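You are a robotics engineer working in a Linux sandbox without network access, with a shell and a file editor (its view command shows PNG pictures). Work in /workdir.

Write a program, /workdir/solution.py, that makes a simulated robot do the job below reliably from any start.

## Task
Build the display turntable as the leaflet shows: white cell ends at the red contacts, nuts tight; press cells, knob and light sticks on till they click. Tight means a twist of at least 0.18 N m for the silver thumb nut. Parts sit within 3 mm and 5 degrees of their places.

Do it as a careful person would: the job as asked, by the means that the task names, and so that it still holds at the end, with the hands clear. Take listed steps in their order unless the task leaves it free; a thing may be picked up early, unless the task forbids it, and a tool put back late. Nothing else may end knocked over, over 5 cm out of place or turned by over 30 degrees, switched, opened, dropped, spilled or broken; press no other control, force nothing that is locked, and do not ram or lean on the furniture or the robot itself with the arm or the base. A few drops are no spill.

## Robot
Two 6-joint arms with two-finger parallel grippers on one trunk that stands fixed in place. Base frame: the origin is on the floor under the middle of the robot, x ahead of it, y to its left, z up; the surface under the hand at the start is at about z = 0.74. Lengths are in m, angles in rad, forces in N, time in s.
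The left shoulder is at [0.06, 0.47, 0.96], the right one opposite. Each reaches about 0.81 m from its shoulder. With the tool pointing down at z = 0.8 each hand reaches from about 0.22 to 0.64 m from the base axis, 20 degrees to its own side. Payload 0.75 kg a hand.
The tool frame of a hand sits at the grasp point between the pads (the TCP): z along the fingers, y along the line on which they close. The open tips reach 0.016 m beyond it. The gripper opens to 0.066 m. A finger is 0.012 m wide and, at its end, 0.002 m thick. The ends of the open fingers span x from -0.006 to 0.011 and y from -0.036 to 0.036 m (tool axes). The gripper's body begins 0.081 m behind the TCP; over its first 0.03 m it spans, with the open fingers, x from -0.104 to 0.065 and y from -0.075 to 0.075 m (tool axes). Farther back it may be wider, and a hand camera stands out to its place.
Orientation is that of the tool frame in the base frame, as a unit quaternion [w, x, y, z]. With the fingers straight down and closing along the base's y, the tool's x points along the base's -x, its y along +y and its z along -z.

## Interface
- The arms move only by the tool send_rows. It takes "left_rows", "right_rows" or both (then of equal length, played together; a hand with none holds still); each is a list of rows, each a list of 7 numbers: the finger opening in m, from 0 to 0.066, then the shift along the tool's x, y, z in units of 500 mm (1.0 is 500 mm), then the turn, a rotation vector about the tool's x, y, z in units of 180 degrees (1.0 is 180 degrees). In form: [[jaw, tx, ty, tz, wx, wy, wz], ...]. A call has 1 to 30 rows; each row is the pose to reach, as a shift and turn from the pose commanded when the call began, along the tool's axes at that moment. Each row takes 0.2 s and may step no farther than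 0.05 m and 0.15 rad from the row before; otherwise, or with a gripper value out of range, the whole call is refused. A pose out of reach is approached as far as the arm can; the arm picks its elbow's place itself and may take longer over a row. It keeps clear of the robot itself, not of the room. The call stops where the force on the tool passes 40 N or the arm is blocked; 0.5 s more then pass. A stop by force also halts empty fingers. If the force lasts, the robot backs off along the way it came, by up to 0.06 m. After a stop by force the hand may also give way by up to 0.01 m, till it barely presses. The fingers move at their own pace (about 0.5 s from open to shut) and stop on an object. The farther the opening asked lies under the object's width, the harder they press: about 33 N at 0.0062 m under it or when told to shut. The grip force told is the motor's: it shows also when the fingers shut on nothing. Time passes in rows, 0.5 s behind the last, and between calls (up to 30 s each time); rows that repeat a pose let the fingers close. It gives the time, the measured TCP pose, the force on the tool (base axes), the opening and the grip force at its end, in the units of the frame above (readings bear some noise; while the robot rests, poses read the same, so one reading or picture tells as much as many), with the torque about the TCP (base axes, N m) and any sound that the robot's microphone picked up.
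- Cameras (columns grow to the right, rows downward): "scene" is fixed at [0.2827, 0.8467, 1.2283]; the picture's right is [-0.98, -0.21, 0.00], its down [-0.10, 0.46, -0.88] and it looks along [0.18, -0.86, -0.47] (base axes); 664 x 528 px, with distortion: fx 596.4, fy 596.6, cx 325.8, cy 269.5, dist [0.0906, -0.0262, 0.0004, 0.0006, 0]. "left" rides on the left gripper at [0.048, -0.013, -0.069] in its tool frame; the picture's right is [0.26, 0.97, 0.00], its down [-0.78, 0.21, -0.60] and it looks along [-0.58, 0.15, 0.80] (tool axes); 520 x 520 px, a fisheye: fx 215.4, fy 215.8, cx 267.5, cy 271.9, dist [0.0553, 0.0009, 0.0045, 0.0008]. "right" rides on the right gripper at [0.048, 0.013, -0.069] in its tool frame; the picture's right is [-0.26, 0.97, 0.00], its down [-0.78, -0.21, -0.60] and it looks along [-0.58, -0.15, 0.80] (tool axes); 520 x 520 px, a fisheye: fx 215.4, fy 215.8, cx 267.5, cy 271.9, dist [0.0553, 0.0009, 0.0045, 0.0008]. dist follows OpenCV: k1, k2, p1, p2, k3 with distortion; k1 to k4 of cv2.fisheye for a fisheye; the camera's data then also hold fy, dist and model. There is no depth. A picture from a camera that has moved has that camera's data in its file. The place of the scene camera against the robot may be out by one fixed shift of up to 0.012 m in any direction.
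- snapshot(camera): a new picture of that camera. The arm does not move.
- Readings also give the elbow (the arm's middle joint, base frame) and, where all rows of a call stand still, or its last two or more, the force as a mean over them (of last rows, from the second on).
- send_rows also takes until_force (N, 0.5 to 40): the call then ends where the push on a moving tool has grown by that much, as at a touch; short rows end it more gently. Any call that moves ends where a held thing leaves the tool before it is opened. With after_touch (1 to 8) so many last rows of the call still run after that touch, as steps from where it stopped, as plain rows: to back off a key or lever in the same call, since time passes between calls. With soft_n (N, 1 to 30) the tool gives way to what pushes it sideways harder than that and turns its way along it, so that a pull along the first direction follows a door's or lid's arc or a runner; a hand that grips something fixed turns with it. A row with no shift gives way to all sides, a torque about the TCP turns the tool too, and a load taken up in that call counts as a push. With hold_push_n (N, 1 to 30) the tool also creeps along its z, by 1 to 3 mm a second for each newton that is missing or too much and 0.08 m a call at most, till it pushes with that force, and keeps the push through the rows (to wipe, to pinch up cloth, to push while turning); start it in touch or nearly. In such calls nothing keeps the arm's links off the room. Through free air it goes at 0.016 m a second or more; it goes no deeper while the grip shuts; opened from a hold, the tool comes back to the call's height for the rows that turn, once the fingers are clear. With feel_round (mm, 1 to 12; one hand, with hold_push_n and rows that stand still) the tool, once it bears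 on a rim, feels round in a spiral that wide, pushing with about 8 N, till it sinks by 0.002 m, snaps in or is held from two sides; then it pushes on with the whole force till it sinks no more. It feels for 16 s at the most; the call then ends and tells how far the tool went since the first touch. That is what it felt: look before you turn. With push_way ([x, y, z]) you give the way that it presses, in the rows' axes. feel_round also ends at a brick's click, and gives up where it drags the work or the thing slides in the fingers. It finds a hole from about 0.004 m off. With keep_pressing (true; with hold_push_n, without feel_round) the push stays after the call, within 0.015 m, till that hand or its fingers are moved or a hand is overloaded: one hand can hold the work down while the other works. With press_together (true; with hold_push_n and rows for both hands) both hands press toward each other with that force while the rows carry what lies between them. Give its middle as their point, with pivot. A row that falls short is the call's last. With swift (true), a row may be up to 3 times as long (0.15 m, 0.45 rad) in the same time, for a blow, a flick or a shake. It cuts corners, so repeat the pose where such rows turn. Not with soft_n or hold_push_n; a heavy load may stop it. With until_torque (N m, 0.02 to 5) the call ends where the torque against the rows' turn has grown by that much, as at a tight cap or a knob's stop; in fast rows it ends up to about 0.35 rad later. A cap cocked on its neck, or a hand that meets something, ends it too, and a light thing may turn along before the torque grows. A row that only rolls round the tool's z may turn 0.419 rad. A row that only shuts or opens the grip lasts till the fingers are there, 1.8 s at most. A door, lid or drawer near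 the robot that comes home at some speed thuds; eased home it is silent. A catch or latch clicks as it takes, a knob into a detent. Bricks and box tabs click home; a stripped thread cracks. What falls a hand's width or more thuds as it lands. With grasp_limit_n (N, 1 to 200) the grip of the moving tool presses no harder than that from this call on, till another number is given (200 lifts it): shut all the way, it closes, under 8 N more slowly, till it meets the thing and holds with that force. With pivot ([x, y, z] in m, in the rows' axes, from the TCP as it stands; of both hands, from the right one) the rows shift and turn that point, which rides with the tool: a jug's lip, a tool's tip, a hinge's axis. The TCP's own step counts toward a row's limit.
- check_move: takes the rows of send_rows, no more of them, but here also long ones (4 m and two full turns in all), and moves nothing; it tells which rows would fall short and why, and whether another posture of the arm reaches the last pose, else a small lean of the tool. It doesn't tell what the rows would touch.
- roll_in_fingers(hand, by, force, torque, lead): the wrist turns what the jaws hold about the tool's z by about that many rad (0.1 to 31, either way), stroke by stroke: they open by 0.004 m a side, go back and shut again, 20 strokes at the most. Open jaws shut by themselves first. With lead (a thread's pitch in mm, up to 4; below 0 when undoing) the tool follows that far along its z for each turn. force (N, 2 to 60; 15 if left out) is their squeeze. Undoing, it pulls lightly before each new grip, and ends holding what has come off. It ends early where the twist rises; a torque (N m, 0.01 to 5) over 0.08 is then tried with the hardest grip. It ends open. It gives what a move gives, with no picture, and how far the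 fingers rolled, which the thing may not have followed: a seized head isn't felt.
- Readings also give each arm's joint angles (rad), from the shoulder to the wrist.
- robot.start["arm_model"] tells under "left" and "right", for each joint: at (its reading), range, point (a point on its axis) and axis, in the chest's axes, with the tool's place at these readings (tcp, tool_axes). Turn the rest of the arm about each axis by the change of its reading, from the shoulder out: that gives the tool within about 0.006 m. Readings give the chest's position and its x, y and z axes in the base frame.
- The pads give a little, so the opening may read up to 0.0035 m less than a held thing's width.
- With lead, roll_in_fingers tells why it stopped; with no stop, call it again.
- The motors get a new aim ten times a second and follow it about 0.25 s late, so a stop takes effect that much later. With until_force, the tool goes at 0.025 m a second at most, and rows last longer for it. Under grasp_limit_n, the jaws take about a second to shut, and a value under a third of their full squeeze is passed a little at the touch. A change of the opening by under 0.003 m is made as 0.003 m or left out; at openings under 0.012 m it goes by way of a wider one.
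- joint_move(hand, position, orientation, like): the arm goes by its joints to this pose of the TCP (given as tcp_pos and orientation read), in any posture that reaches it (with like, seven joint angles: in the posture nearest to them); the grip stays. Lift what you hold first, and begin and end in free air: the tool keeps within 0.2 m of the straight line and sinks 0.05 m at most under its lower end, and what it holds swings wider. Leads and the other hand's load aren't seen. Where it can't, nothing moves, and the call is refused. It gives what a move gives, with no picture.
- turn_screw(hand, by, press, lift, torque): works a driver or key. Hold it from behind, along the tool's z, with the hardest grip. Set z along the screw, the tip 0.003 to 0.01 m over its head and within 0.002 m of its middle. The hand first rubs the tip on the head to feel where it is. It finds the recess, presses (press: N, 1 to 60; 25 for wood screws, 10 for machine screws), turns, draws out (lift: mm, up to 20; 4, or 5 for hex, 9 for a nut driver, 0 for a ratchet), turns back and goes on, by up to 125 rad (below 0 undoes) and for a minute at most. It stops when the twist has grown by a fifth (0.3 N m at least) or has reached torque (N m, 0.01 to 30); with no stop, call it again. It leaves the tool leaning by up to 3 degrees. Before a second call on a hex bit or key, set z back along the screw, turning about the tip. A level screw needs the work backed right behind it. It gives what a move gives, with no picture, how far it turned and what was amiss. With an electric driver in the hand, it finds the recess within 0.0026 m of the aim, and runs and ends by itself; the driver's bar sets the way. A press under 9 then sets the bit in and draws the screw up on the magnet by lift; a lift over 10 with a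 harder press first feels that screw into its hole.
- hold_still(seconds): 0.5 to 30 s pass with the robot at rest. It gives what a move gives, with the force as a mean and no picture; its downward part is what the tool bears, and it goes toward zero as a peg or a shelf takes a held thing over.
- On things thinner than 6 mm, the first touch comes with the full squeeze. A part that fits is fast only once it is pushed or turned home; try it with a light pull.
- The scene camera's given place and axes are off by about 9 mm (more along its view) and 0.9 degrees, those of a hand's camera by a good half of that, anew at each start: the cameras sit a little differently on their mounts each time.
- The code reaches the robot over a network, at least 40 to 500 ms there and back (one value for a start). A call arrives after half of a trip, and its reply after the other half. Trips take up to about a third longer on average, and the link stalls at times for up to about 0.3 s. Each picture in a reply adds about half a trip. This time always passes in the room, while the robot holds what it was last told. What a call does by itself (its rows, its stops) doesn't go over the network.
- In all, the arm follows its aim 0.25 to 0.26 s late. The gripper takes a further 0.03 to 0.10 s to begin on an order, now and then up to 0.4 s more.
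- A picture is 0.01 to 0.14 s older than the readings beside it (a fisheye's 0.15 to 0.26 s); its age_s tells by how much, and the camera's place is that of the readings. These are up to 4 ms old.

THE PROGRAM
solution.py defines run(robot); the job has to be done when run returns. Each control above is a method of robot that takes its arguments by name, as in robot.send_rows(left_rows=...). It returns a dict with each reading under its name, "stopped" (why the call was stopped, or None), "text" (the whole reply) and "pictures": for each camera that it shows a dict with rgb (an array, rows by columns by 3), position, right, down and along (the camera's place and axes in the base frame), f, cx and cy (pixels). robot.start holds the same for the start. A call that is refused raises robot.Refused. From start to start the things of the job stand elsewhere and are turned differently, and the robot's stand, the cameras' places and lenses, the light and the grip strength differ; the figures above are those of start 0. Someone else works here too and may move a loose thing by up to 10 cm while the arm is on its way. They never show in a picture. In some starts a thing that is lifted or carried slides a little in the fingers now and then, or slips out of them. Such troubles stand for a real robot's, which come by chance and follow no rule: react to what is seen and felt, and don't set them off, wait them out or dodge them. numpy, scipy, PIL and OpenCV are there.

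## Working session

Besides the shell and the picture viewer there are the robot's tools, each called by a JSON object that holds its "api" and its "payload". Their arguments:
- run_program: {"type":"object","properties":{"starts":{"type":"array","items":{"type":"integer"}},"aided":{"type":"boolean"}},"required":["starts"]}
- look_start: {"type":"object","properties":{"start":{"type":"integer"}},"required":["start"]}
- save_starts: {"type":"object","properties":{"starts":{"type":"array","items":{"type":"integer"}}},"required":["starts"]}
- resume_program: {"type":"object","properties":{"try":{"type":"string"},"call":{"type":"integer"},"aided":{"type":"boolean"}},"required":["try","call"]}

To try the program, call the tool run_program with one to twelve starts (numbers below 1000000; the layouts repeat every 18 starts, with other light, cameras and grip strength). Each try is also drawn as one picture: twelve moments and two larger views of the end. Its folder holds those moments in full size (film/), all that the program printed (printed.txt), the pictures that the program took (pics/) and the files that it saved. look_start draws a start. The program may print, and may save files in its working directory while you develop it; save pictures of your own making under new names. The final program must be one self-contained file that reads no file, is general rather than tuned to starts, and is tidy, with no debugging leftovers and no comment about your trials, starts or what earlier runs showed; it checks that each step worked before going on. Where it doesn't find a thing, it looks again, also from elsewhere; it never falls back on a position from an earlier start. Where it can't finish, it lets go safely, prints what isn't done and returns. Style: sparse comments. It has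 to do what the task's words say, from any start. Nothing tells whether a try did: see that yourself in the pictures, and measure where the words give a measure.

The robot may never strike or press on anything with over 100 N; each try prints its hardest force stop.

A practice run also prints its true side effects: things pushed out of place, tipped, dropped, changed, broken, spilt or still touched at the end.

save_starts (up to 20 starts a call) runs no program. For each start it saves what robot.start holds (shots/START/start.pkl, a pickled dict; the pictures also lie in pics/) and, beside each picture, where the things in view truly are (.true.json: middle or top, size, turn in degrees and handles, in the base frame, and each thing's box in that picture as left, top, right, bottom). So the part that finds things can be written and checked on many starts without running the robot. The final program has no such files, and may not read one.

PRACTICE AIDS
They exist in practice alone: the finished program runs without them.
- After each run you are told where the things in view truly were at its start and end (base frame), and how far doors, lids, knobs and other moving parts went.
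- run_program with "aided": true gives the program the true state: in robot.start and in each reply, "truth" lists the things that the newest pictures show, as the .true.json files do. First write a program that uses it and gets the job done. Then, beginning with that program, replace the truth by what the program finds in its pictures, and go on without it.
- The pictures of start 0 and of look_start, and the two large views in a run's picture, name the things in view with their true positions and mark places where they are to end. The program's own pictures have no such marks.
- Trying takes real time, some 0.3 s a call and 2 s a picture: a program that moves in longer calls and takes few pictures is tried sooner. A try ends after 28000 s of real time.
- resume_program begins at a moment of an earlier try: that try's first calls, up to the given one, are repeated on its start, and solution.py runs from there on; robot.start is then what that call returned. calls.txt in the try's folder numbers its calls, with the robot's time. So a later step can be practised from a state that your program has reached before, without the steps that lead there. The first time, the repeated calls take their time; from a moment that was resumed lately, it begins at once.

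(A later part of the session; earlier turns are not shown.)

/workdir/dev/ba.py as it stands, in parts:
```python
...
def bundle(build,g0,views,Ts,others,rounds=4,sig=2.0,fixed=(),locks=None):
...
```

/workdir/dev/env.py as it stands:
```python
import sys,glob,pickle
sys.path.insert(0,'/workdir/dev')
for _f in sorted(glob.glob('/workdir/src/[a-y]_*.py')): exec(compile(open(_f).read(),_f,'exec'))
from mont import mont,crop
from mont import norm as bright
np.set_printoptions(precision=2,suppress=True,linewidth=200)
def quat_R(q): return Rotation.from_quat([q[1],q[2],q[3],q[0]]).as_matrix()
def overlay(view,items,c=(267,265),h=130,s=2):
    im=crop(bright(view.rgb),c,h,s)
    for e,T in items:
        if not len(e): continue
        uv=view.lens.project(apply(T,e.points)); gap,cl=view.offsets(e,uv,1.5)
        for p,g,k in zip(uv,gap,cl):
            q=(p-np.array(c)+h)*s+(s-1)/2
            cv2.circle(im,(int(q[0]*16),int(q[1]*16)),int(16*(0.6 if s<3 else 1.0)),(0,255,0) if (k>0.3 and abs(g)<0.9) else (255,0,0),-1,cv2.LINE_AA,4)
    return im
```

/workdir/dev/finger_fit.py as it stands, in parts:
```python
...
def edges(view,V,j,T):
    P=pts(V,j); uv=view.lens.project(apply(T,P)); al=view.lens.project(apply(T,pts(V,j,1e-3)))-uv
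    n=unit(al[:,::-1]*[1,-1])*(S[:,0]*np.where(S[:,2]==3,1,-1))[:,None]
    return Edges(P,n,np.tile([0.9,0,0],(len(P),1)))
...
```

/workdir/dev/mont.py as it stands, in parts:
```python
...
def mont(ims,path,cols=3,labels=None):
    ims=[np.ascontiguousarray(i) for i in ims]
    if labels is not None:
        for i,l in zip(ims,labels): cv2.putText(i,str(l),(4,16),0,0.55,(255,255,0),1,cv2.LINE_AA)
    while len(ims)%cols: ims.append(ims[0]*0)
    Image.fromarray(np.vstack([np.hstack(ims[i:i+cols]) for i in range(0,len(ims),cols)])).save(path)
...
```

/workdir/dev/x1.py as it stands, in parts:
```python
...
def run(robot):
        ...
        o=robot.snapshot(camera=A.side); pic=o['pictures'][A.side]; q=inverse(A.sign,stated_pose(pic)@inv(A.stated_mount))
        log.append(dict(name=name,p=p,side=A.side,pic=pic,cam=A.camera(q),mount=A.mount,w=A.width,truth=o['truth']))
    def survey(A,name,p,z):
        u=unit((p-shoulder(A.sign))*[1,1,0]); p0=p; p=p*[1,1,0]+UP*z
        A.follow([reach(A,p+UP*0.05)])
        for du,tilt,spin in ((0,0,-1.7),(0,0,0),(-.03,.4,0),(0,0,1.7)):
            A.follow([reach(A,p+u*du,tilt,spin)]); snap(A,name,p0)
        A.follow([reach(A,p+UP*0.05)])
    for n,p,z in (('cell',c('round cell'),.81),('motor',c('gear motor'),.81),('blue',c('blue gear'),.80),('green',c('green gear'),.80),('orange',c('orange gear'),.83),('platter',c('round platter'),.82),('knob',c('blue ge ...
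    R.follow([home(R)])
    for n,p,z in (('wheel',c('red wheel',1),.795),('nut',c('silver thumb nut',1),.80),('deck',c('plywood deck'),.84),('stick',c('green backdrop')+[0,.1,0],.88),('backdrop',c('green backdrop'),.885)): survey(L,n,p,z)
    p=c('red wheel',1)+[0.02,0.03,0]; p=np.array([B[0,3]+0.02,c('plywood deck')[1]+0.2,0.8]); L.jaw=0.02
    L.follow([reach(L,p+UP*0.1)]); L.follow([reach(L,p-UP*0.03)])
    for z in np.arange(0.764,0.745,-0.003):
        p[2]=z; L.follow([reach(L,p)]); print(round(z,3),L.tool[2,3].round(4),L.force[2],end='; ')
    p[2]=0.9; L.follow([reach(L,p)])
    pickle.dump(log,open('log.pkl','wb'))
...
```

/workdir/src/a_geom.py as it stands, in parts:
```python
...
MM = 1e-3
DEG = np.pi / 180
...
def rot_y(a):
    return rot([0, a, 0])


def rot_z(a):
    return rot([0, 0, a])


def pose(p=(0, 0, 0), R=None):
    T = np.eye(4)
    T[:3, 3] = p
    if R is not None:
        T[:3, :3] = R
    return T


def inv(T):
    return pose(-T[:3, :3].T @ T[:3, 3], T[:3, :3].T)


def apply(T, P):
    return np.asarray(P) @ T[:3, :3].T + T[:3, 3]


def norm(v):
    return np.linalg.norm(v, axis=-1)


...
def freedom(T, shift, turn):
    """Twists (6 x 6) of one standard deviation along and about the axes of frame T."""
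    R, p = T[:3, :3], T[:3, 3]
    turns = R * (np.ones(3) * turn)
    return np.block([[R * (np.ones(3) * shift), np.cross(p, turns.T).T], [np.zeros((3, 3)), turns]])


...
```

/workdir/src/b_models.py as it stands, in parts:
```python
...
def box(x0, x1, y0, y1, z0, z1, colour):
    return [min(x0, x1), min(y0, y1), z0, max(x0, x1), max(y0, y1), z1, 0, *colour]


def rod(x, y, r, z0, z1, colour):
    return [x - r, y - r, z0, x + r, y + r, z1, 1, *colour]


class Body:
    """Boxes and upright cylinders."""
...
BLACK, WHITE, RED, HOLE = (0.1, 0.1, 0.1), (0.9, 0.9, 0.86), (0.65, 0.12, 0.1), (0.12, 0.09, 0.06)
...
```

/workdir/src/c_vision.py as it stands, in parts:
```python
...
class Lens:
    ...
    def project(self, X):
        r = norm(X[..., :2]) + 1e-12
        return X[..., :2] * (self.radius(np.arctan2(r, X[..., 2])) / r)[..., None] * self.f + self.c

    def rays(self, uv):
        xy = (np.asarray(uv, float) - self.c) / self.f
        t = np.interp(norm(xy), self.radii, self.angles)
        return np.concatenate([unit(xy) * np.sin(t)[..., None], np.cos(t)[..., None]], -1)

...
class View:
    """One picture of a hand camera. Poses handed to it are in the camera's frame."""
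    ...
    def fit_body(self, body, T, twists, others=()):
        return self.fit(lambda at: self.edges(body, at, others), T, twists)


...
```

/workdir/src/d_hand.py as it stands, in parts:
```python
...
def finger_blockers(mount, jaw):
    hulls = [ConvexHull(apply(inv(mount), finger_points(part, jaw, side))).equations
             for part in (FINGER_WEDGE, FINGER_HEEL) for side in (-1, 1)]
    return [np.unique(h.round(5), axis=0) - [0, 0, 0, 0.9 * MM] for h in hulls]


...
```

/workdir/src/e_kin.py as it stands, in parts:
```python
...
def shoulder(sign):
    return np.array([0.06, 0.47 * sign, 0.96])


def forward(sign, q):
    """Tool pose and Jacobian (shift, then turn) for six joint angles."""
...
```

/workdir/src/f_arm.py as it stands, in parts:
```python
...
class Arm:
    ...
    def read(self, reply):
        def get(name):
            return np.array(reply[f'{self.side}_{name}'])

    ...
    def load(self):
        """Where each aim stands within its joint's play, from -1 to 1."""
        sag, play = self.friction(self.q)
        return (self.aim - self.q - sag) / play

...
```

View /workdir/dev/m1.png

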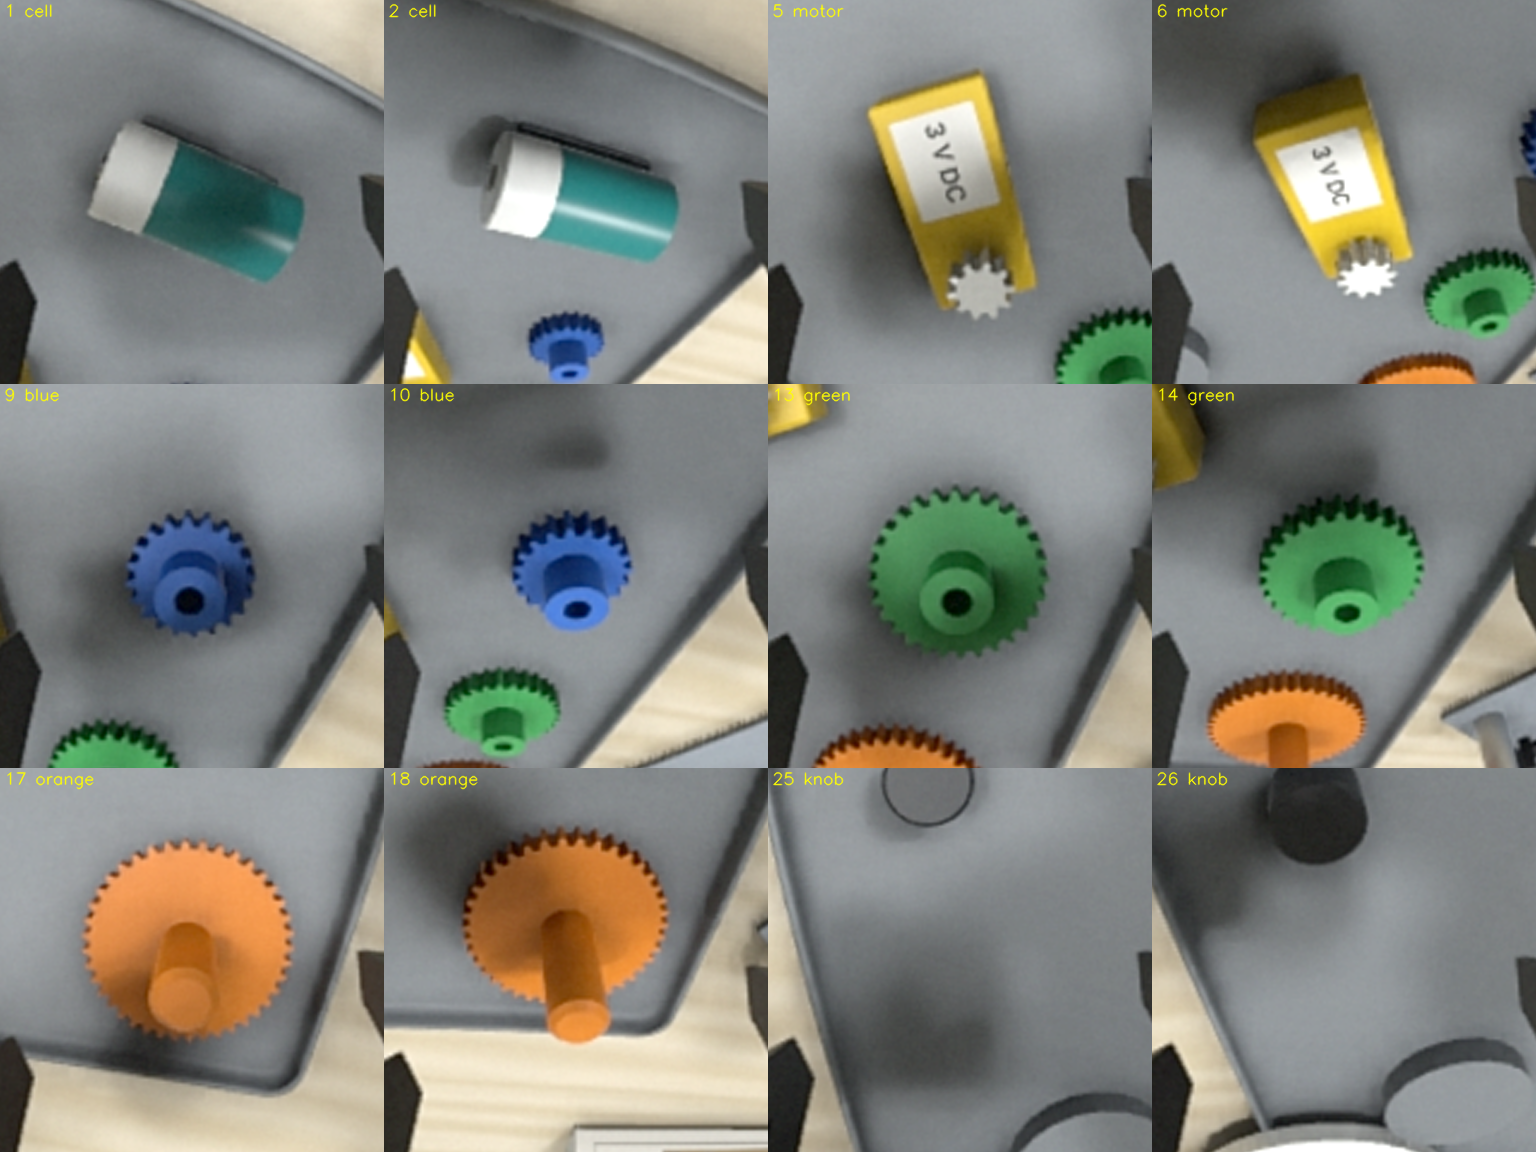

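View /workdir/dev/m2.png

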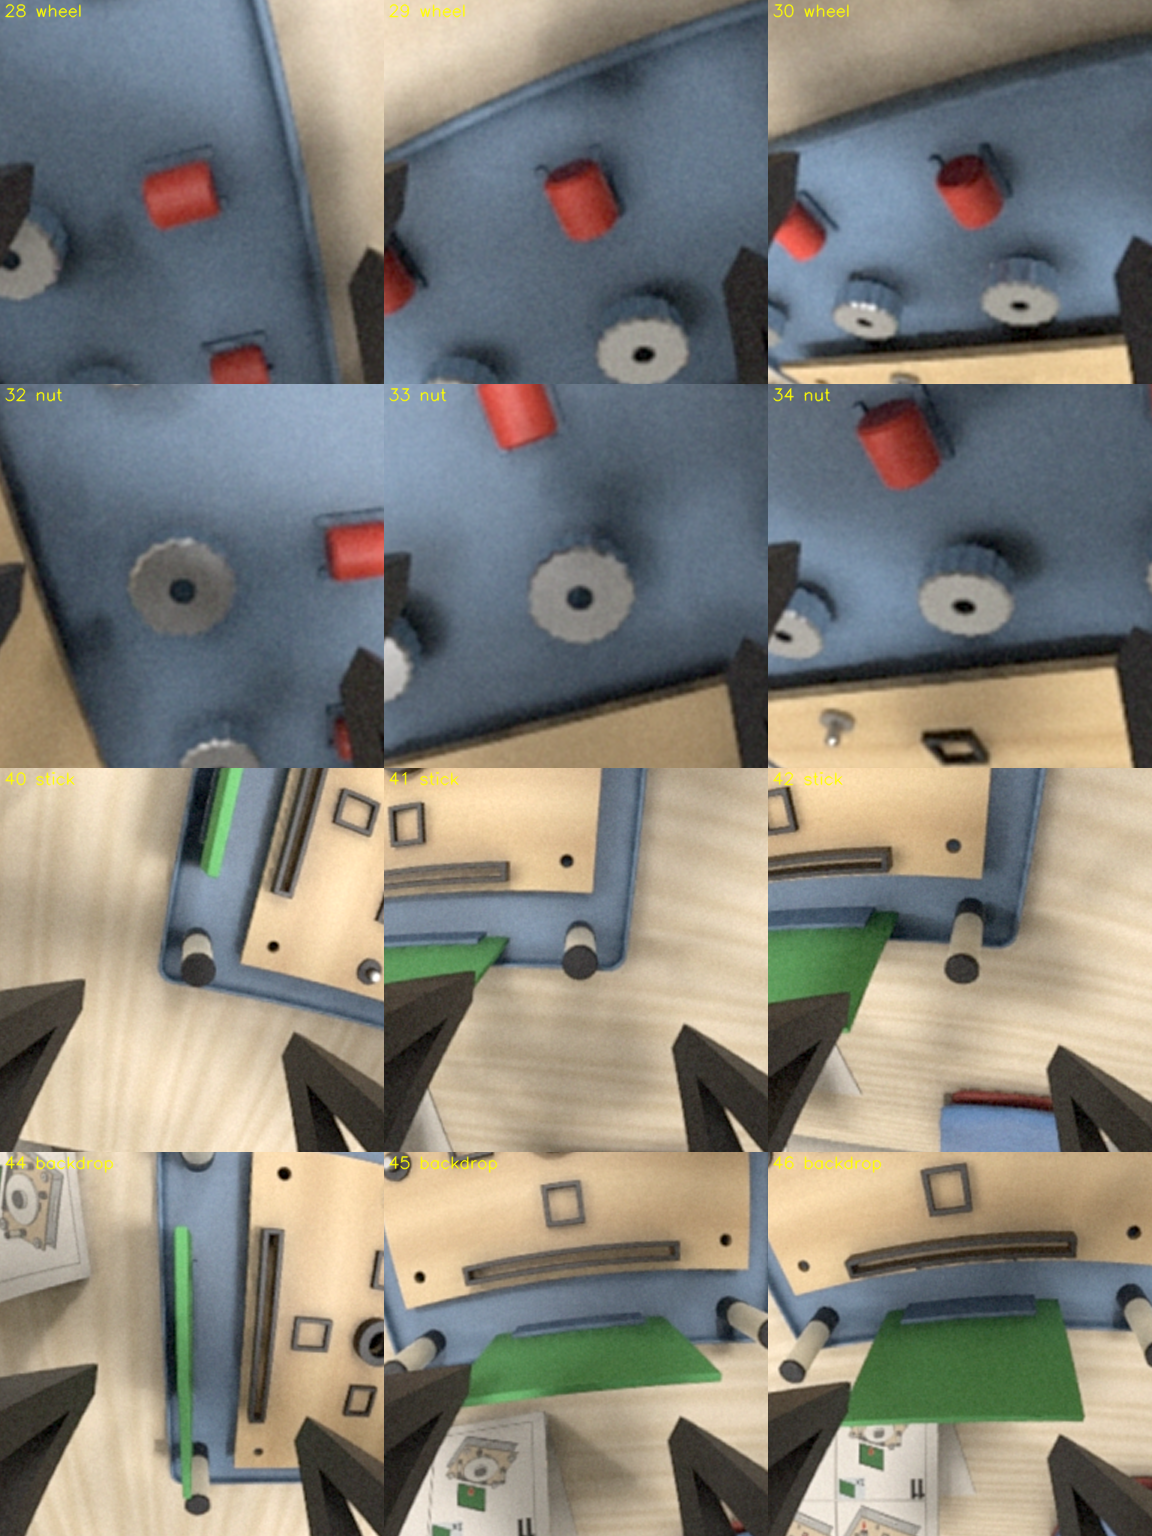

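```bash
cd /workdir/dev; cat > parts0.py <<'E'
YELLOW=(0.8,0.65,0.12); TEAL=(0.1,0.45,0.42); BLUE=(0.15,0.3,0.7); GREEN=(0.2,0.55,0.25); ORANGE=(0.9,0.45,0.14); CREAM=(0.8,0.77,0.62); SILVER=(0.65,0.64,0.6); DARK=(0.03,0.03,0.03)
GREYT=Body(box(-200,200,-200,200,-20,0,(0.42,0.43,0.45))); BLUET=Body(box(-200,200,-200,200,-20,0,(0.25,0.35,0.48)))
def gear(col): return lambda g: Body(rod(0,0,g['R'],0,g['h'],col),rod(0,0,g['r'],g['h'],g['H'],col),*([rod(0,0,g['b'],g['H'],g['H']+.05,DARK)] if 'b' in g else []),step=2)
MODELS={
'motor':(lambda g:Body(box(-29,29,-g['w'],g['w'],0,g['h'],YELLOW),box(g['l0'],g['l1'],-g['lw'],g['lw'],g['h'],g['h']+.1,WHITE),rod(g['px'],0,g['pr'],g['h'],g['H'],WHITE),step=2),dict(w=14,h=17,l0=-24,l1=4,lw=10,px=20,pr=8,H=26)),
'cell':(lambda g:Body(rod(0,0,g['r'],-g['l'],g['m'],TEAL),rod(0,0,g['r2'],g['m'],g['l2'],WHITE),shade=0.9,step=2),dict(r=13,l=24.5,m=10,r2=13,l2=24)),
'blue':(gear(BLUE),dict(R=13.5,h=6,r=7,H=20,b=3.3)),'green':(gear(GREEN),dict(R=19.5,h=6,r=7,H=20,b=3.3)),'orange':(gear(ORANGE),dict(R=28.5,h=6,r=6,H=47)),
'platter':(lambda g:Body(rod(0,0,g['R'],0,g['h'],WHITE),rod(0,0,g['r'],g['h'],g['H'],WHITE),rod(0,0,g['b'],g['H'],g['H']+.3,BLACK)),dict(R=63,h=6,r=18,H=23.5,b=16.5)),
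'knob':(lambda g:Body(rod(0,0,g['r'],0,g['H'],BLACK),step=2),dict(r=9,H=18)),
'wheel':(lambda g:Body(rod(0,0,g['r'],-g['l'],g['l'],RED),shade=1.0,step=1.5),dict(r=7,l=8)),
'nut':(lambda g:Body(rod(0,0,g['r'],0,g['H']-.2,(0.4,0.5,0.6)),rod(0,0,g['r'],g['H']-.2,g['H'],SILVER),rod(0,0,g['b'],g['H'],g['H']+.05,BLACK),step=2),dict(r=12.7,H=16,b=3.2)),
'stick':(lambda g:Body(rod(0,0,g['r0'],0,g['h0'],BLACK),rod(0,0,g['r1'],g['h0'],g['h1'],CREAM),rod(0,0,g['r2'],g['h1'],g['H'],BLACK),shade=0.8,step=2),dict(r0=8,h0=20,r1=8,h1=66,r2=8,H=70)),
'backdrop':(lambda g:Body(box(-g['l'],g['l'],-g['t'],g['t'],0,g['H'],GREEN),box(-g['hl'],g['hl'],-g['ht'],g['ht'],0,g['hh'],(0.2,0.28,0.4))),dict(l=55,t=2,H=100,hl=40,ht=6,hh=10)),
'deck':(deck_model,{k:v+(4.35 if k in('t','bh','sh','lh','lsh','wh','kh','ksh') else 0) for k,v in pickle.load(open('/workdir/dev/deck_g.pkl','rb')).items()}),
}
E
cat > ba_parts.py <<'E'
from ba import *
exec(open('parts0.py').read())
logs={s:pickle.load(open(f'/workdir/runs/013_start{s}/log.pkl','rb')) for s in (2,16)}
NAME={'motor':'gear motor','cell':'round cell','blue':'blue gear','green':'green gear','orange':'orange gear','platter':'round platter','wheel':'red wheel','nut':'silver thumb nut','backdrop':'green backdrop','deck':'plywood deck'}
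ims=[]; res={}
for name in sys.argv[1:]:
    build,g0=MODELS[name]; body=build(g0); views=[];Ts=[];cams=[]; floor=GREYT if name in('motor','cell','blue','green','orange','knob','platter') else BLUET
    for s,l in logs.items():
        O=[o for o in l if o['name']==name]; p=O[0]['p']
        if name in NAME: t=min([t for o in O for t in o['truth'] if t['name']==NAME[name]],key=lambda t:norm(t['centre']-p)); yaw=t['yaw']*DEG
        else: yaw=0
        if name=='knob':
            o=O[2]; im=cv2.GaussianBlur(o['pic']['rgb'].astype('f4').mean(2),(0,0),5); im[:80]=im[250:]=im[:,:200]=im[:,330:]=255; y,x=np.unravel_index(im.argmin(),im.shape)
            r=o['cam'][:3,:3]@Lens(o['pic']).rays([x,y]); p=o['cam'][:3,3]+r*(0.755-o['cam'][2,3])/r[2]; print('knob',p*1e3,p-O[0]['p'])
        W=pose([p[0],p[1],0.744],rot_z(yaw))
        if name=='cell': W=pose(p,rot_z(yaw)@rot_y(np.pi/2-5*DEG))
        if name=='wheel': W=pose(p,rot_z(yaw+np.pi/2)@rot_y(np.pi/2))
        if name=='deck': W[2,3]=0.755
        if name=='platter': W[2,3]=p[2]-0.012
        free=name in('platter','cell')
        for i in (2,1,0,3):
            o=O[i]; v=View(o['pic'],finger_blockers(o['mount'],o['w'])); back=inv(o['cam']); oth=[(floor,back@pose([*W[:2,3],0.744]))]
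            for sh,tu in (((6,6,4 if free else .3),(5*free+.1,5*free+.1,2)),((1.5,1.5,1 if free else .1),(2*free+.1,2*free+.1,1))):
                f=v.fit_body(body,back@W,freedom(back@pose(W[:3,3]),np.array(sh)*MM,np.array(tu)*DEG),oth); W=o['cam']@f.T
            v.slopes={}; views.append(v); Ts.append(f.T); cams.append(o['cam'])
    def locks(i,T): return freedom(inv(cams[i])@pose((cams[i]@T)[:3,3]),np.array([1,1,0.5 if name=='platter' else .01])*MM,np.array([.5 if free else .01]*2+[.5])*DEG)
    oth=lambda i,T:[(floor,inv(cams[i])@pose([*(cams[i]@T)[:2,3],0.744]))]
    print('==',name); import io,contextlib
    with contextlib.redirect_stdout(io.StringIO()) as o: g=bundle(build,g0,views,Ts,oth,rounds=8,sig=2,locks=locks)
    print('\n'.join(o.getvalue().split('\n')[-3:-1])); W=np.array([(c@T)[:3,3] for c,T in zip(cams,Ts)])*1e3; print('spread',W[:4].std(0),W[4:].std(0),'z',W[::4,2], 'axis',[(c@T)[:3,2] for c,T in zip(cams,Ts)][::4] if free else '')
    body=build(g); h={'deck':200,'backdrop':140,'platter':140}.get(name,70)
    for i in (0,5): ims.append(overlay(views[i],[(views[i].edges(body,Ts[i],oth(i,Ts[i])),Ts[i])],views[i].lens.project(apply(Ts[i],(body.lo.min(0)+body.hi.max(0))/2)),h,175/h))
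mont(ims,'m1.png',4)
E
python ba_parts.py motor cell blue green orange platter knob wheel
```

```text
== motor
round 7 score 0.816 0.743 step 0.05
w=13.87, h=14.86, l0=-24.35, l1=2.29, lw=10.27, px=20.55, pr=7.85, H=24.50
spread [0.48 0.48 0.07] [1.06 0.72 0.19] z [743.99 743.89] axis 
== cell
round 7 score 0.833 0.738 step 0.02
r=12.51, l=24.73, m=10.49, r2=13.13, l2=24.19
spread [1.65 1.98 2.05] [0.93 2.18 2.34] z [753.23 754.89] axis [array([-0.03, -1.  , -0.01]), array([ 0.04, -1.  ,  0.  ])]
== blue
round 7 score 0.742 0.667 step 0.11
R=15.36, h=6.75, r=7.91, H=19.13, b=3.24
spread [0.31 0.61 0.02] [0.81 0.59 0.04] z [744.01 744.  ] axis 
== green
round 7 score 0.781 0.626 step 0.02
R=21.43, h=7.15, r=7.86, H=19.69, b=3.24
spread [0.31 0.44 0.  ] [0.98 0.45 0.03] z [744.03 744.  ] axis 
== orange
round 7 score 0.614 0.514 step 0.04
R=30.17, h=6.83, r=7.89, H=44.67
spread [0.11 0.26 0.01] [0.69 0.55 0.01] z [743.97 744.03] axis 
== platter
round 7 score 0.579 0.397 step 0.27
R=62.88, h=6.22?, r=19.27, H=23.21?, b=19.22
spread [0.53 0.36 1.21] [0.66 0.65 0.27] z [752.38 755.59] axis [array([ 0.01, -0.05,  1.  ]), array([-0.  ,  0.01,  1.  ])]
knob [ 383.77 -339.    755.  ] [-0.07 -0.    0.  ]
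knob [ 389.46 -397.02  755.  ] [-0.04 -0.    0.  ]
== knob
round 7 score 0.685 0.0 step 0.03
r=9.95, H=15.74
spread [0.35 0.67 0.01] [0.88 0.41 0.01] z [744.01 744.  ] axis 
== wheel
round 7 score 0.945 0.85 step 0.0
r=6.74, l=7.37
spread [0.59 0.75 0.07] [0.85 1.08 0.05] z [750.92 750.95] axis 
```

View /workdir/dev/m1.png

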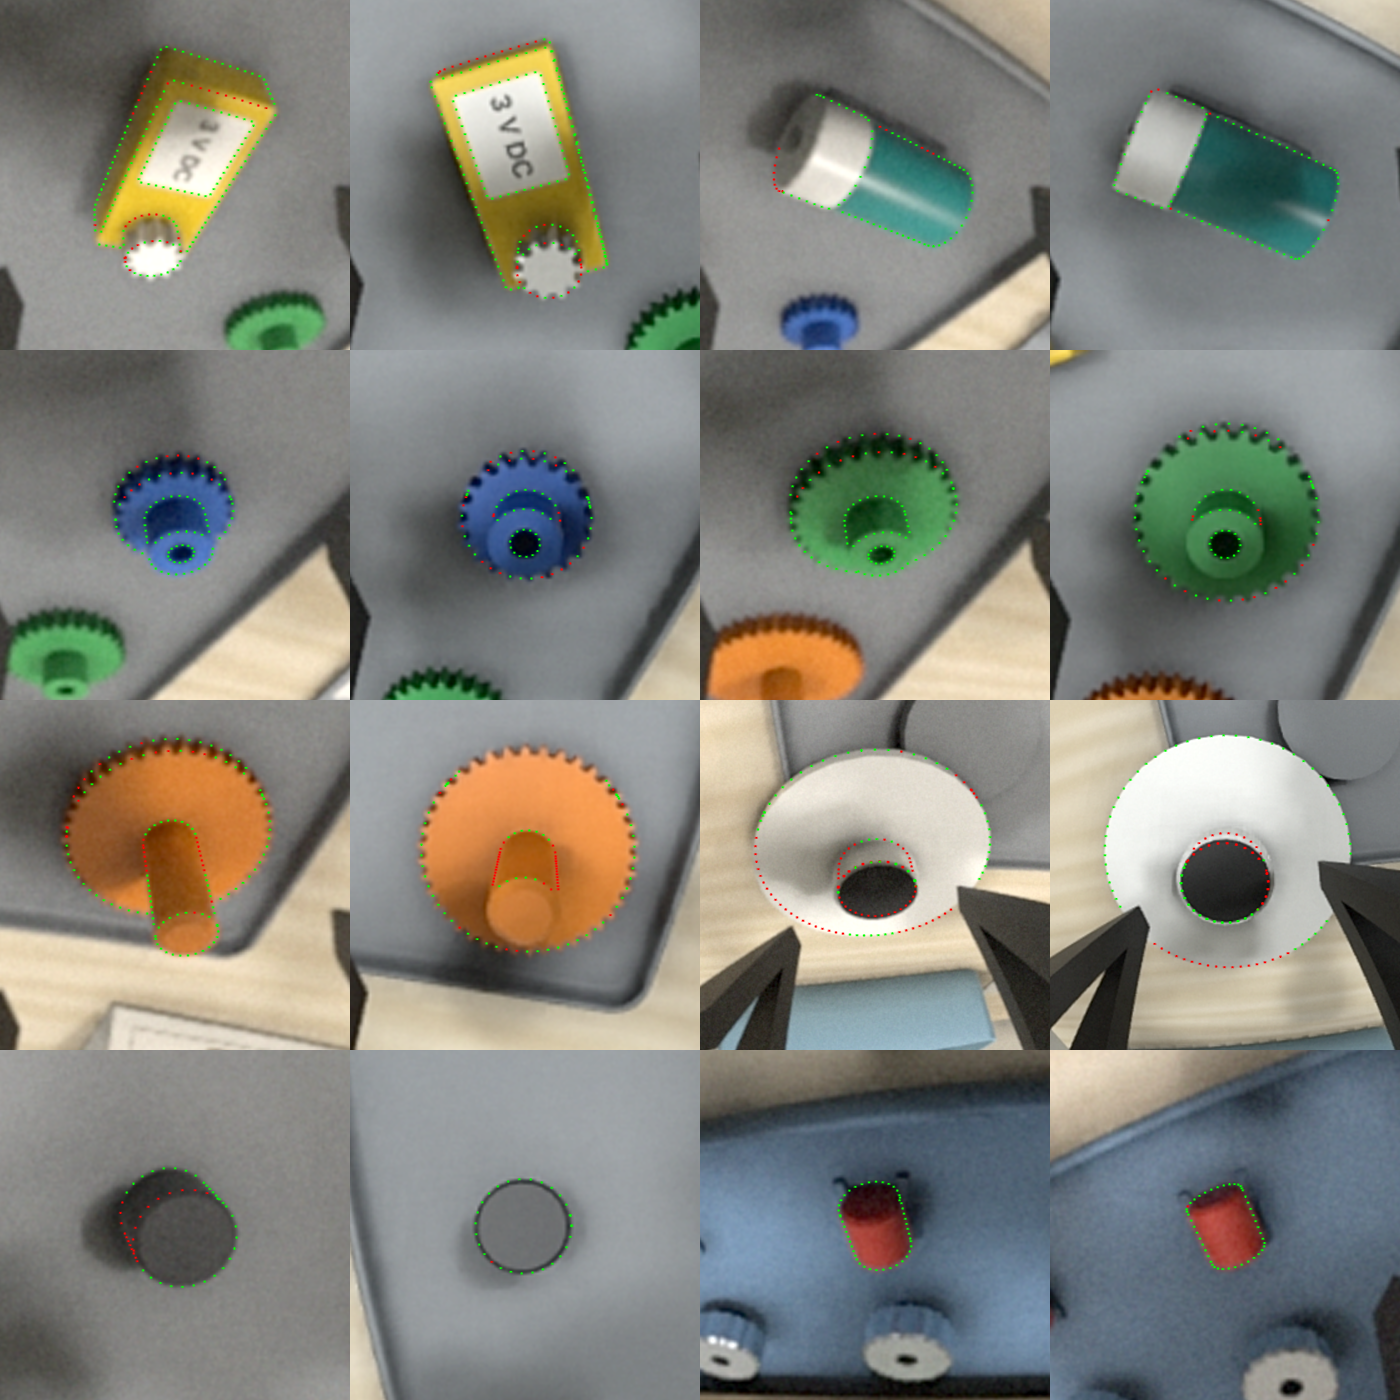

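```bash
cd /workdir/dev; sed -i "s/dict(R=63,h=6,r=18,H=23.5,b=16.5)/dict(R=63,h=6,r=20,H=23.5,b=18)/; s/dict(R=28.5,h=6,r=6,H=47)/dict(R=30,h=7,r=7.5,H=47)/" parts0.py; python ba_parts.py nut stick backdrop deck platter orange
```

```text
== nut
round 7 score 0.652 0.475 step 0.04
r=11.80, H=17.67, b=2.93
spread [1.07 1.41 0.02] [0.66 0.95 0.05] z [743.92 743.94] axis 
== stick
round 7 score 0.943 0.83 step 0.02
r0=8.02, h0=20.60, r1=8.04, h1=59.75, r2=8.23, H=62.61
spread [0.79 0.53 0.08] [0.38 0.34 0.06] z [743.91 743.9 ] axis 
== backdrop
round 7 score 0.669 0.23 step 0.07
l=54.80, t=1.90, H=99.25, hl=39.96, ht=5.15, hh=20.25
spread [2.37 0.56 0.01] [0.58 0.17 0.12] z [743.69 743.49] axis 
== deck
round 7 score 0.89 0.874 step 0.1
t=4.89, px=90.00, py=68.05, hr=3.65, br=14.93, bh=15.54, sx=59.10, sy0=68.90, sy1=80.18, sh=14.52, lx=88.07, ly=-0.04, lr=8.82, lh=8.14, lsr=3.55, lsh=15.25, wr=44.09, wa=8.74, wb=7.49, ww=2.85, wh=9.46, kx=40.02, ky=-70.12, kr=7.03, kh=7.74, ksr=2.70, ksh=17.82
spread [0.34 0.43 0.21] [0.45 0.52 0.25] z [754.53 755.32] axis 
== platter
round 7 score 0.715 0.464 step 0.06
R=62.75, h=6.27?, r=21.70, H=23.72?, b=19.55
spread [0.6  0.56 0.34] [0.78 0.41 0.33] z [754.01 755.54] axis [array([-0.01, -0.04,  1.  ]), array([-0.03,  0.01,  1.  ])]
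== orange
round 7 score 0.608 0.489 step 0.03
R=30.07, h=7.10, r=7.86, H=44.80
spread [0.06 0.34 0.06] [0.55 0.47 0.02] z [744.13 744.27] axis 
```

View /workdir/dev/m1.png

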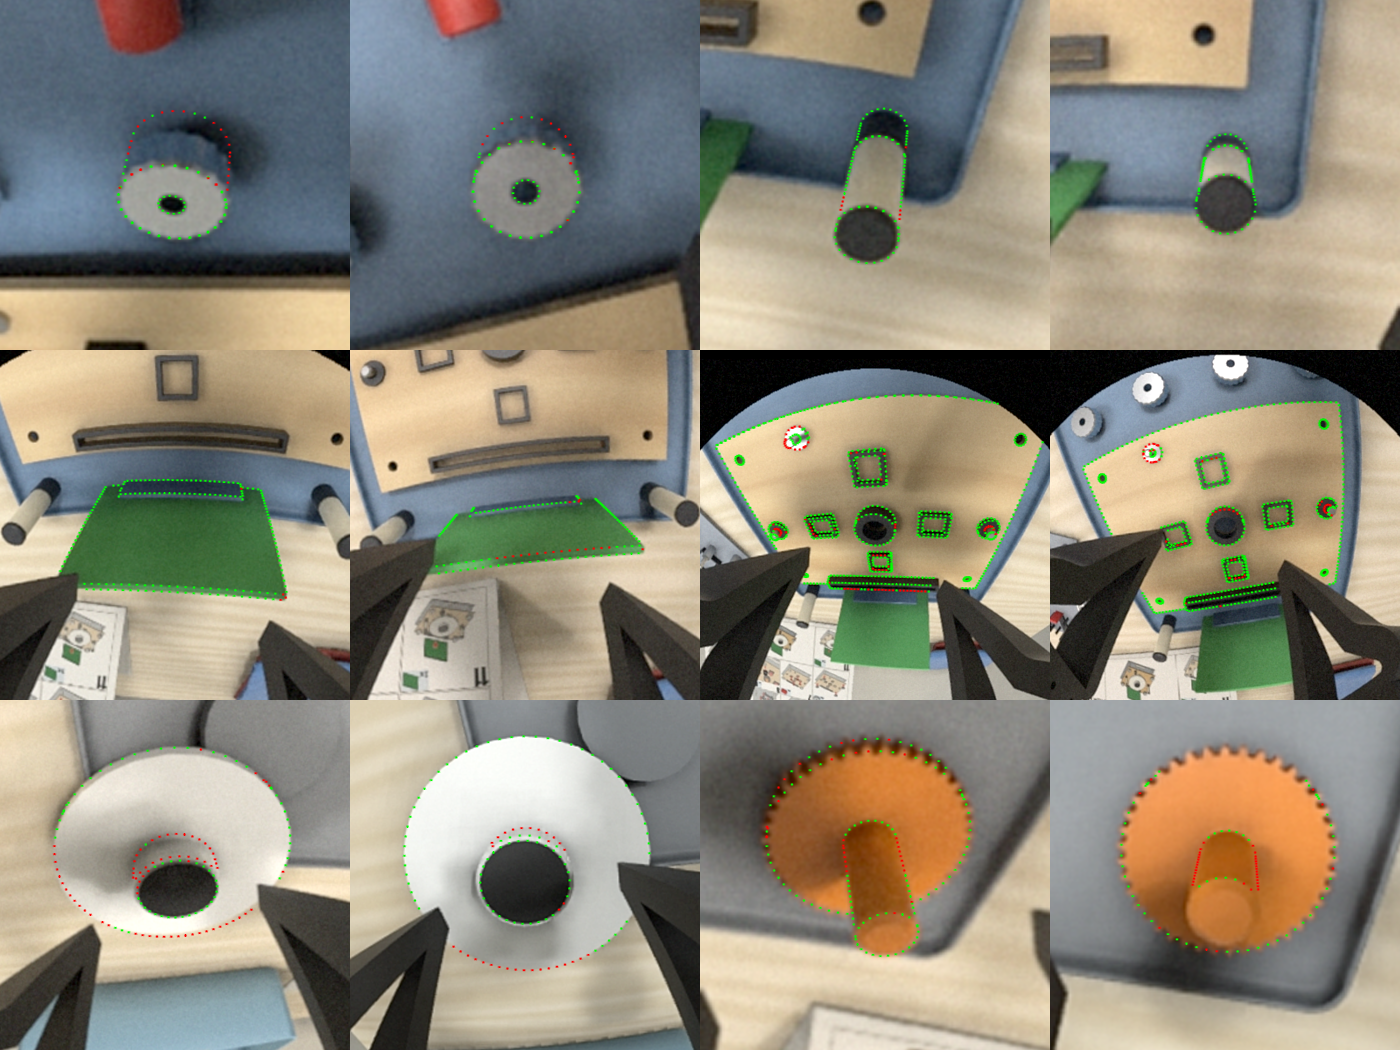

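```bash
cd /workdir/dev; cat > t4.py <<'E'
from ba import *
mv=[]
for f in sorted(glob.glob(f'/workdir/runs/011_start*/log.pkl')):
  mv=pickle.load(open(f,'rb'))
  for side,sg in (('left',1),('right',-1)):
    X=[m for m in mv if m['side']==side]
    tau=np.array([-forward(sg,m['q'])[1].T@np.r_[m['F'],m['M']] for m in X]); e=np.array([m['aim']-m['q'] for m in X]); r=np.array([norm((forward(sg,m['q'])[0][:3,3]-shoulder(sg))[:2]) for m in X])
    out=''
    for j in range(6):
        A=np.c_[e[:,j],r-.5,np.ones(len(r))]; c=np.linalg.lstsq(A,tau[:,j],rcond=None)[0]; out+=f' | {c[0]:5.0f} {c[1]:5.2f} {c[2]:5.2f} sd{(tau[:,j]-A@c).std():.2f}'
    print(out)
for s in (2,3):
    log,mv=pickle.load(open(f'/workdir/runs/008_start{s}/log.pkl','rb'))
    for m in mv:
        if m['tag']=='press': print((m['qc']-m['q'])*1e3,-forward(1,m['q'])[1].T@np.r_[m['F'],m['M']],m['F'],m['M'])
E
python t4.py
```

```text
 |    29  0.42 -0.05 sd0.23 |    38  1.39  0.97 sd0.70 |   140  0.48  0.89 sd0.75 |    -0  0.06 -0.01 sd0.12 |    -5 -1.17  0.02 sd0.77 |    10  0.01 -0.01 sd0.04
 |    18 -0.88 -0.05 sd0.24 |    44  1.23  1.09 sd0.68 |   132  2.11  0.85 sd0.84 |    -7 -0.13 -0.00 sd0.10 |   -23 -0.14  0.01 sd0.80 |     6  0.07 -0.01 sd0.04
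 |    31  0.14 -0.01 sd0.24 |    32  1.11  0.67 sd0.64 |   128  1.83  1.32 sd0.84 |     1 -0.08  0.00 sd0.11 |   -49  0.87 -0.01 sd0.89 |     6  0.05  0.00 sd0.03
 |    39  0.32 -0.00 sd0.31 |    30  1.07  0.76 sd0.74 |   141 -0.36  1.06 sd0.92 |    -1  0.27 -0.00 sd0.12 |   -49 -1.53 -0.07 sd1.01 |     7 -0.05 -0.01 sd0.05
[ -0.7   -8.21  17.66 -17.95  -6.22   9.38] [0.06 1.18 0.96 0.04 0.25 0.03] [1.5 0.3 1.9] [ 0.    0.06 -0.03]
[ -1.52  -6.68  13.23 -16.07  -5.21   8.51] [0.28 1.18 0.84 0.12 0.15 0.04] [1.1 0.7 2. ] [ 0.    0.08 -0.04]
[ -1.12  -4.63  12.72 -16.23  -6.74   7.25] [0.18 1.02 0.57 0.15 0.02 0.07] [0.3 0.5 1.9] [ 0.04  0.05 -0.07]
[ -1.5   -3.42  11.17 -16.54  -4.4    7.31] [-0.39  0.57  0.17 -0.09 -0.11  0.04] [-0.3 -0.7  1.3] [ 0.    0.04 -0.04]
[ -1.36  14.19  11.98 -16.54 -22.82   7.46] [ 0.05  6.64  2.12  0.07 -1.05  0.06] [-4.  -0.1 14.7] [ 0.01  0.26 -0.06]
[ -1.17  34.2    8.25 -16.67 -37.11   7.75] [ 0.31 10.91  1.91  0.06 -2.96 -0.05] [-12.7  -0.5  26.6] [-0.01  0.45  0.04]
[ -5.58  68.36   0.88 -16.76 -61.87   7.39] [-0.38  0.53  0.13 -0.1  -0.15  0.03] [-0.3 -0.7  1.3] [ 0.    0.08 -0.03]
[-2.06  0.12 11.08 -9.34 -5.94 -4.31] [-0.47  1.33  1.02 -0.11  0.23 -0.01] [ 1.7 -0.6  2.2] [0.05 0.1  0.01]
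[-1.98 -0.62 13.6  -9.36 -9.71 -3.8 ] [-0.14  1.05  0.55 -0.03 -0.06 -0.  ] [ 0.4 -0.2  2.1] [0.   0.13 0.  ]
[ -2.64  -3.13  16.13  -9.25 -11.73  -4.36] [ 0.54  1.3   0.43  0.23 -0.24  0.01] [-0.8  0.9  2.9] [ 0.03  0.13 -0.01]
[-2.64 -1.63 14.39 -9.56 -9.5  -4.05] [ 0.11  0.7   0.22  0.09 -0.15  0.03] [-0.4  0.2  1.6] [ 0.02  0.08 -0.03]
[ -1.23  13.06  11.84 -11.89 -21.83  -1.43] [-0.08  5.32  0.72 -0.05 -1.7  -0.04] [-6.9 -1.5 13.3] [-0.03  0.3   0.04]
[ -1.8   33.17   7.8   -9.82 -35.72  -3.01] [ 0.66 10.39  1.54  0.22 -3.18 -0.01] [-13.3  -1.2  25.7] [-0.06  0.55  0.01]
[ -2.2   64.09   4.69  -9.37 -67.51  -1.67] [-0.5   1.07 -0.01 -0.12 -0.46  0.05] [-1.9 -1.2  2.9] [-0.01  0.04 -0.05]
```

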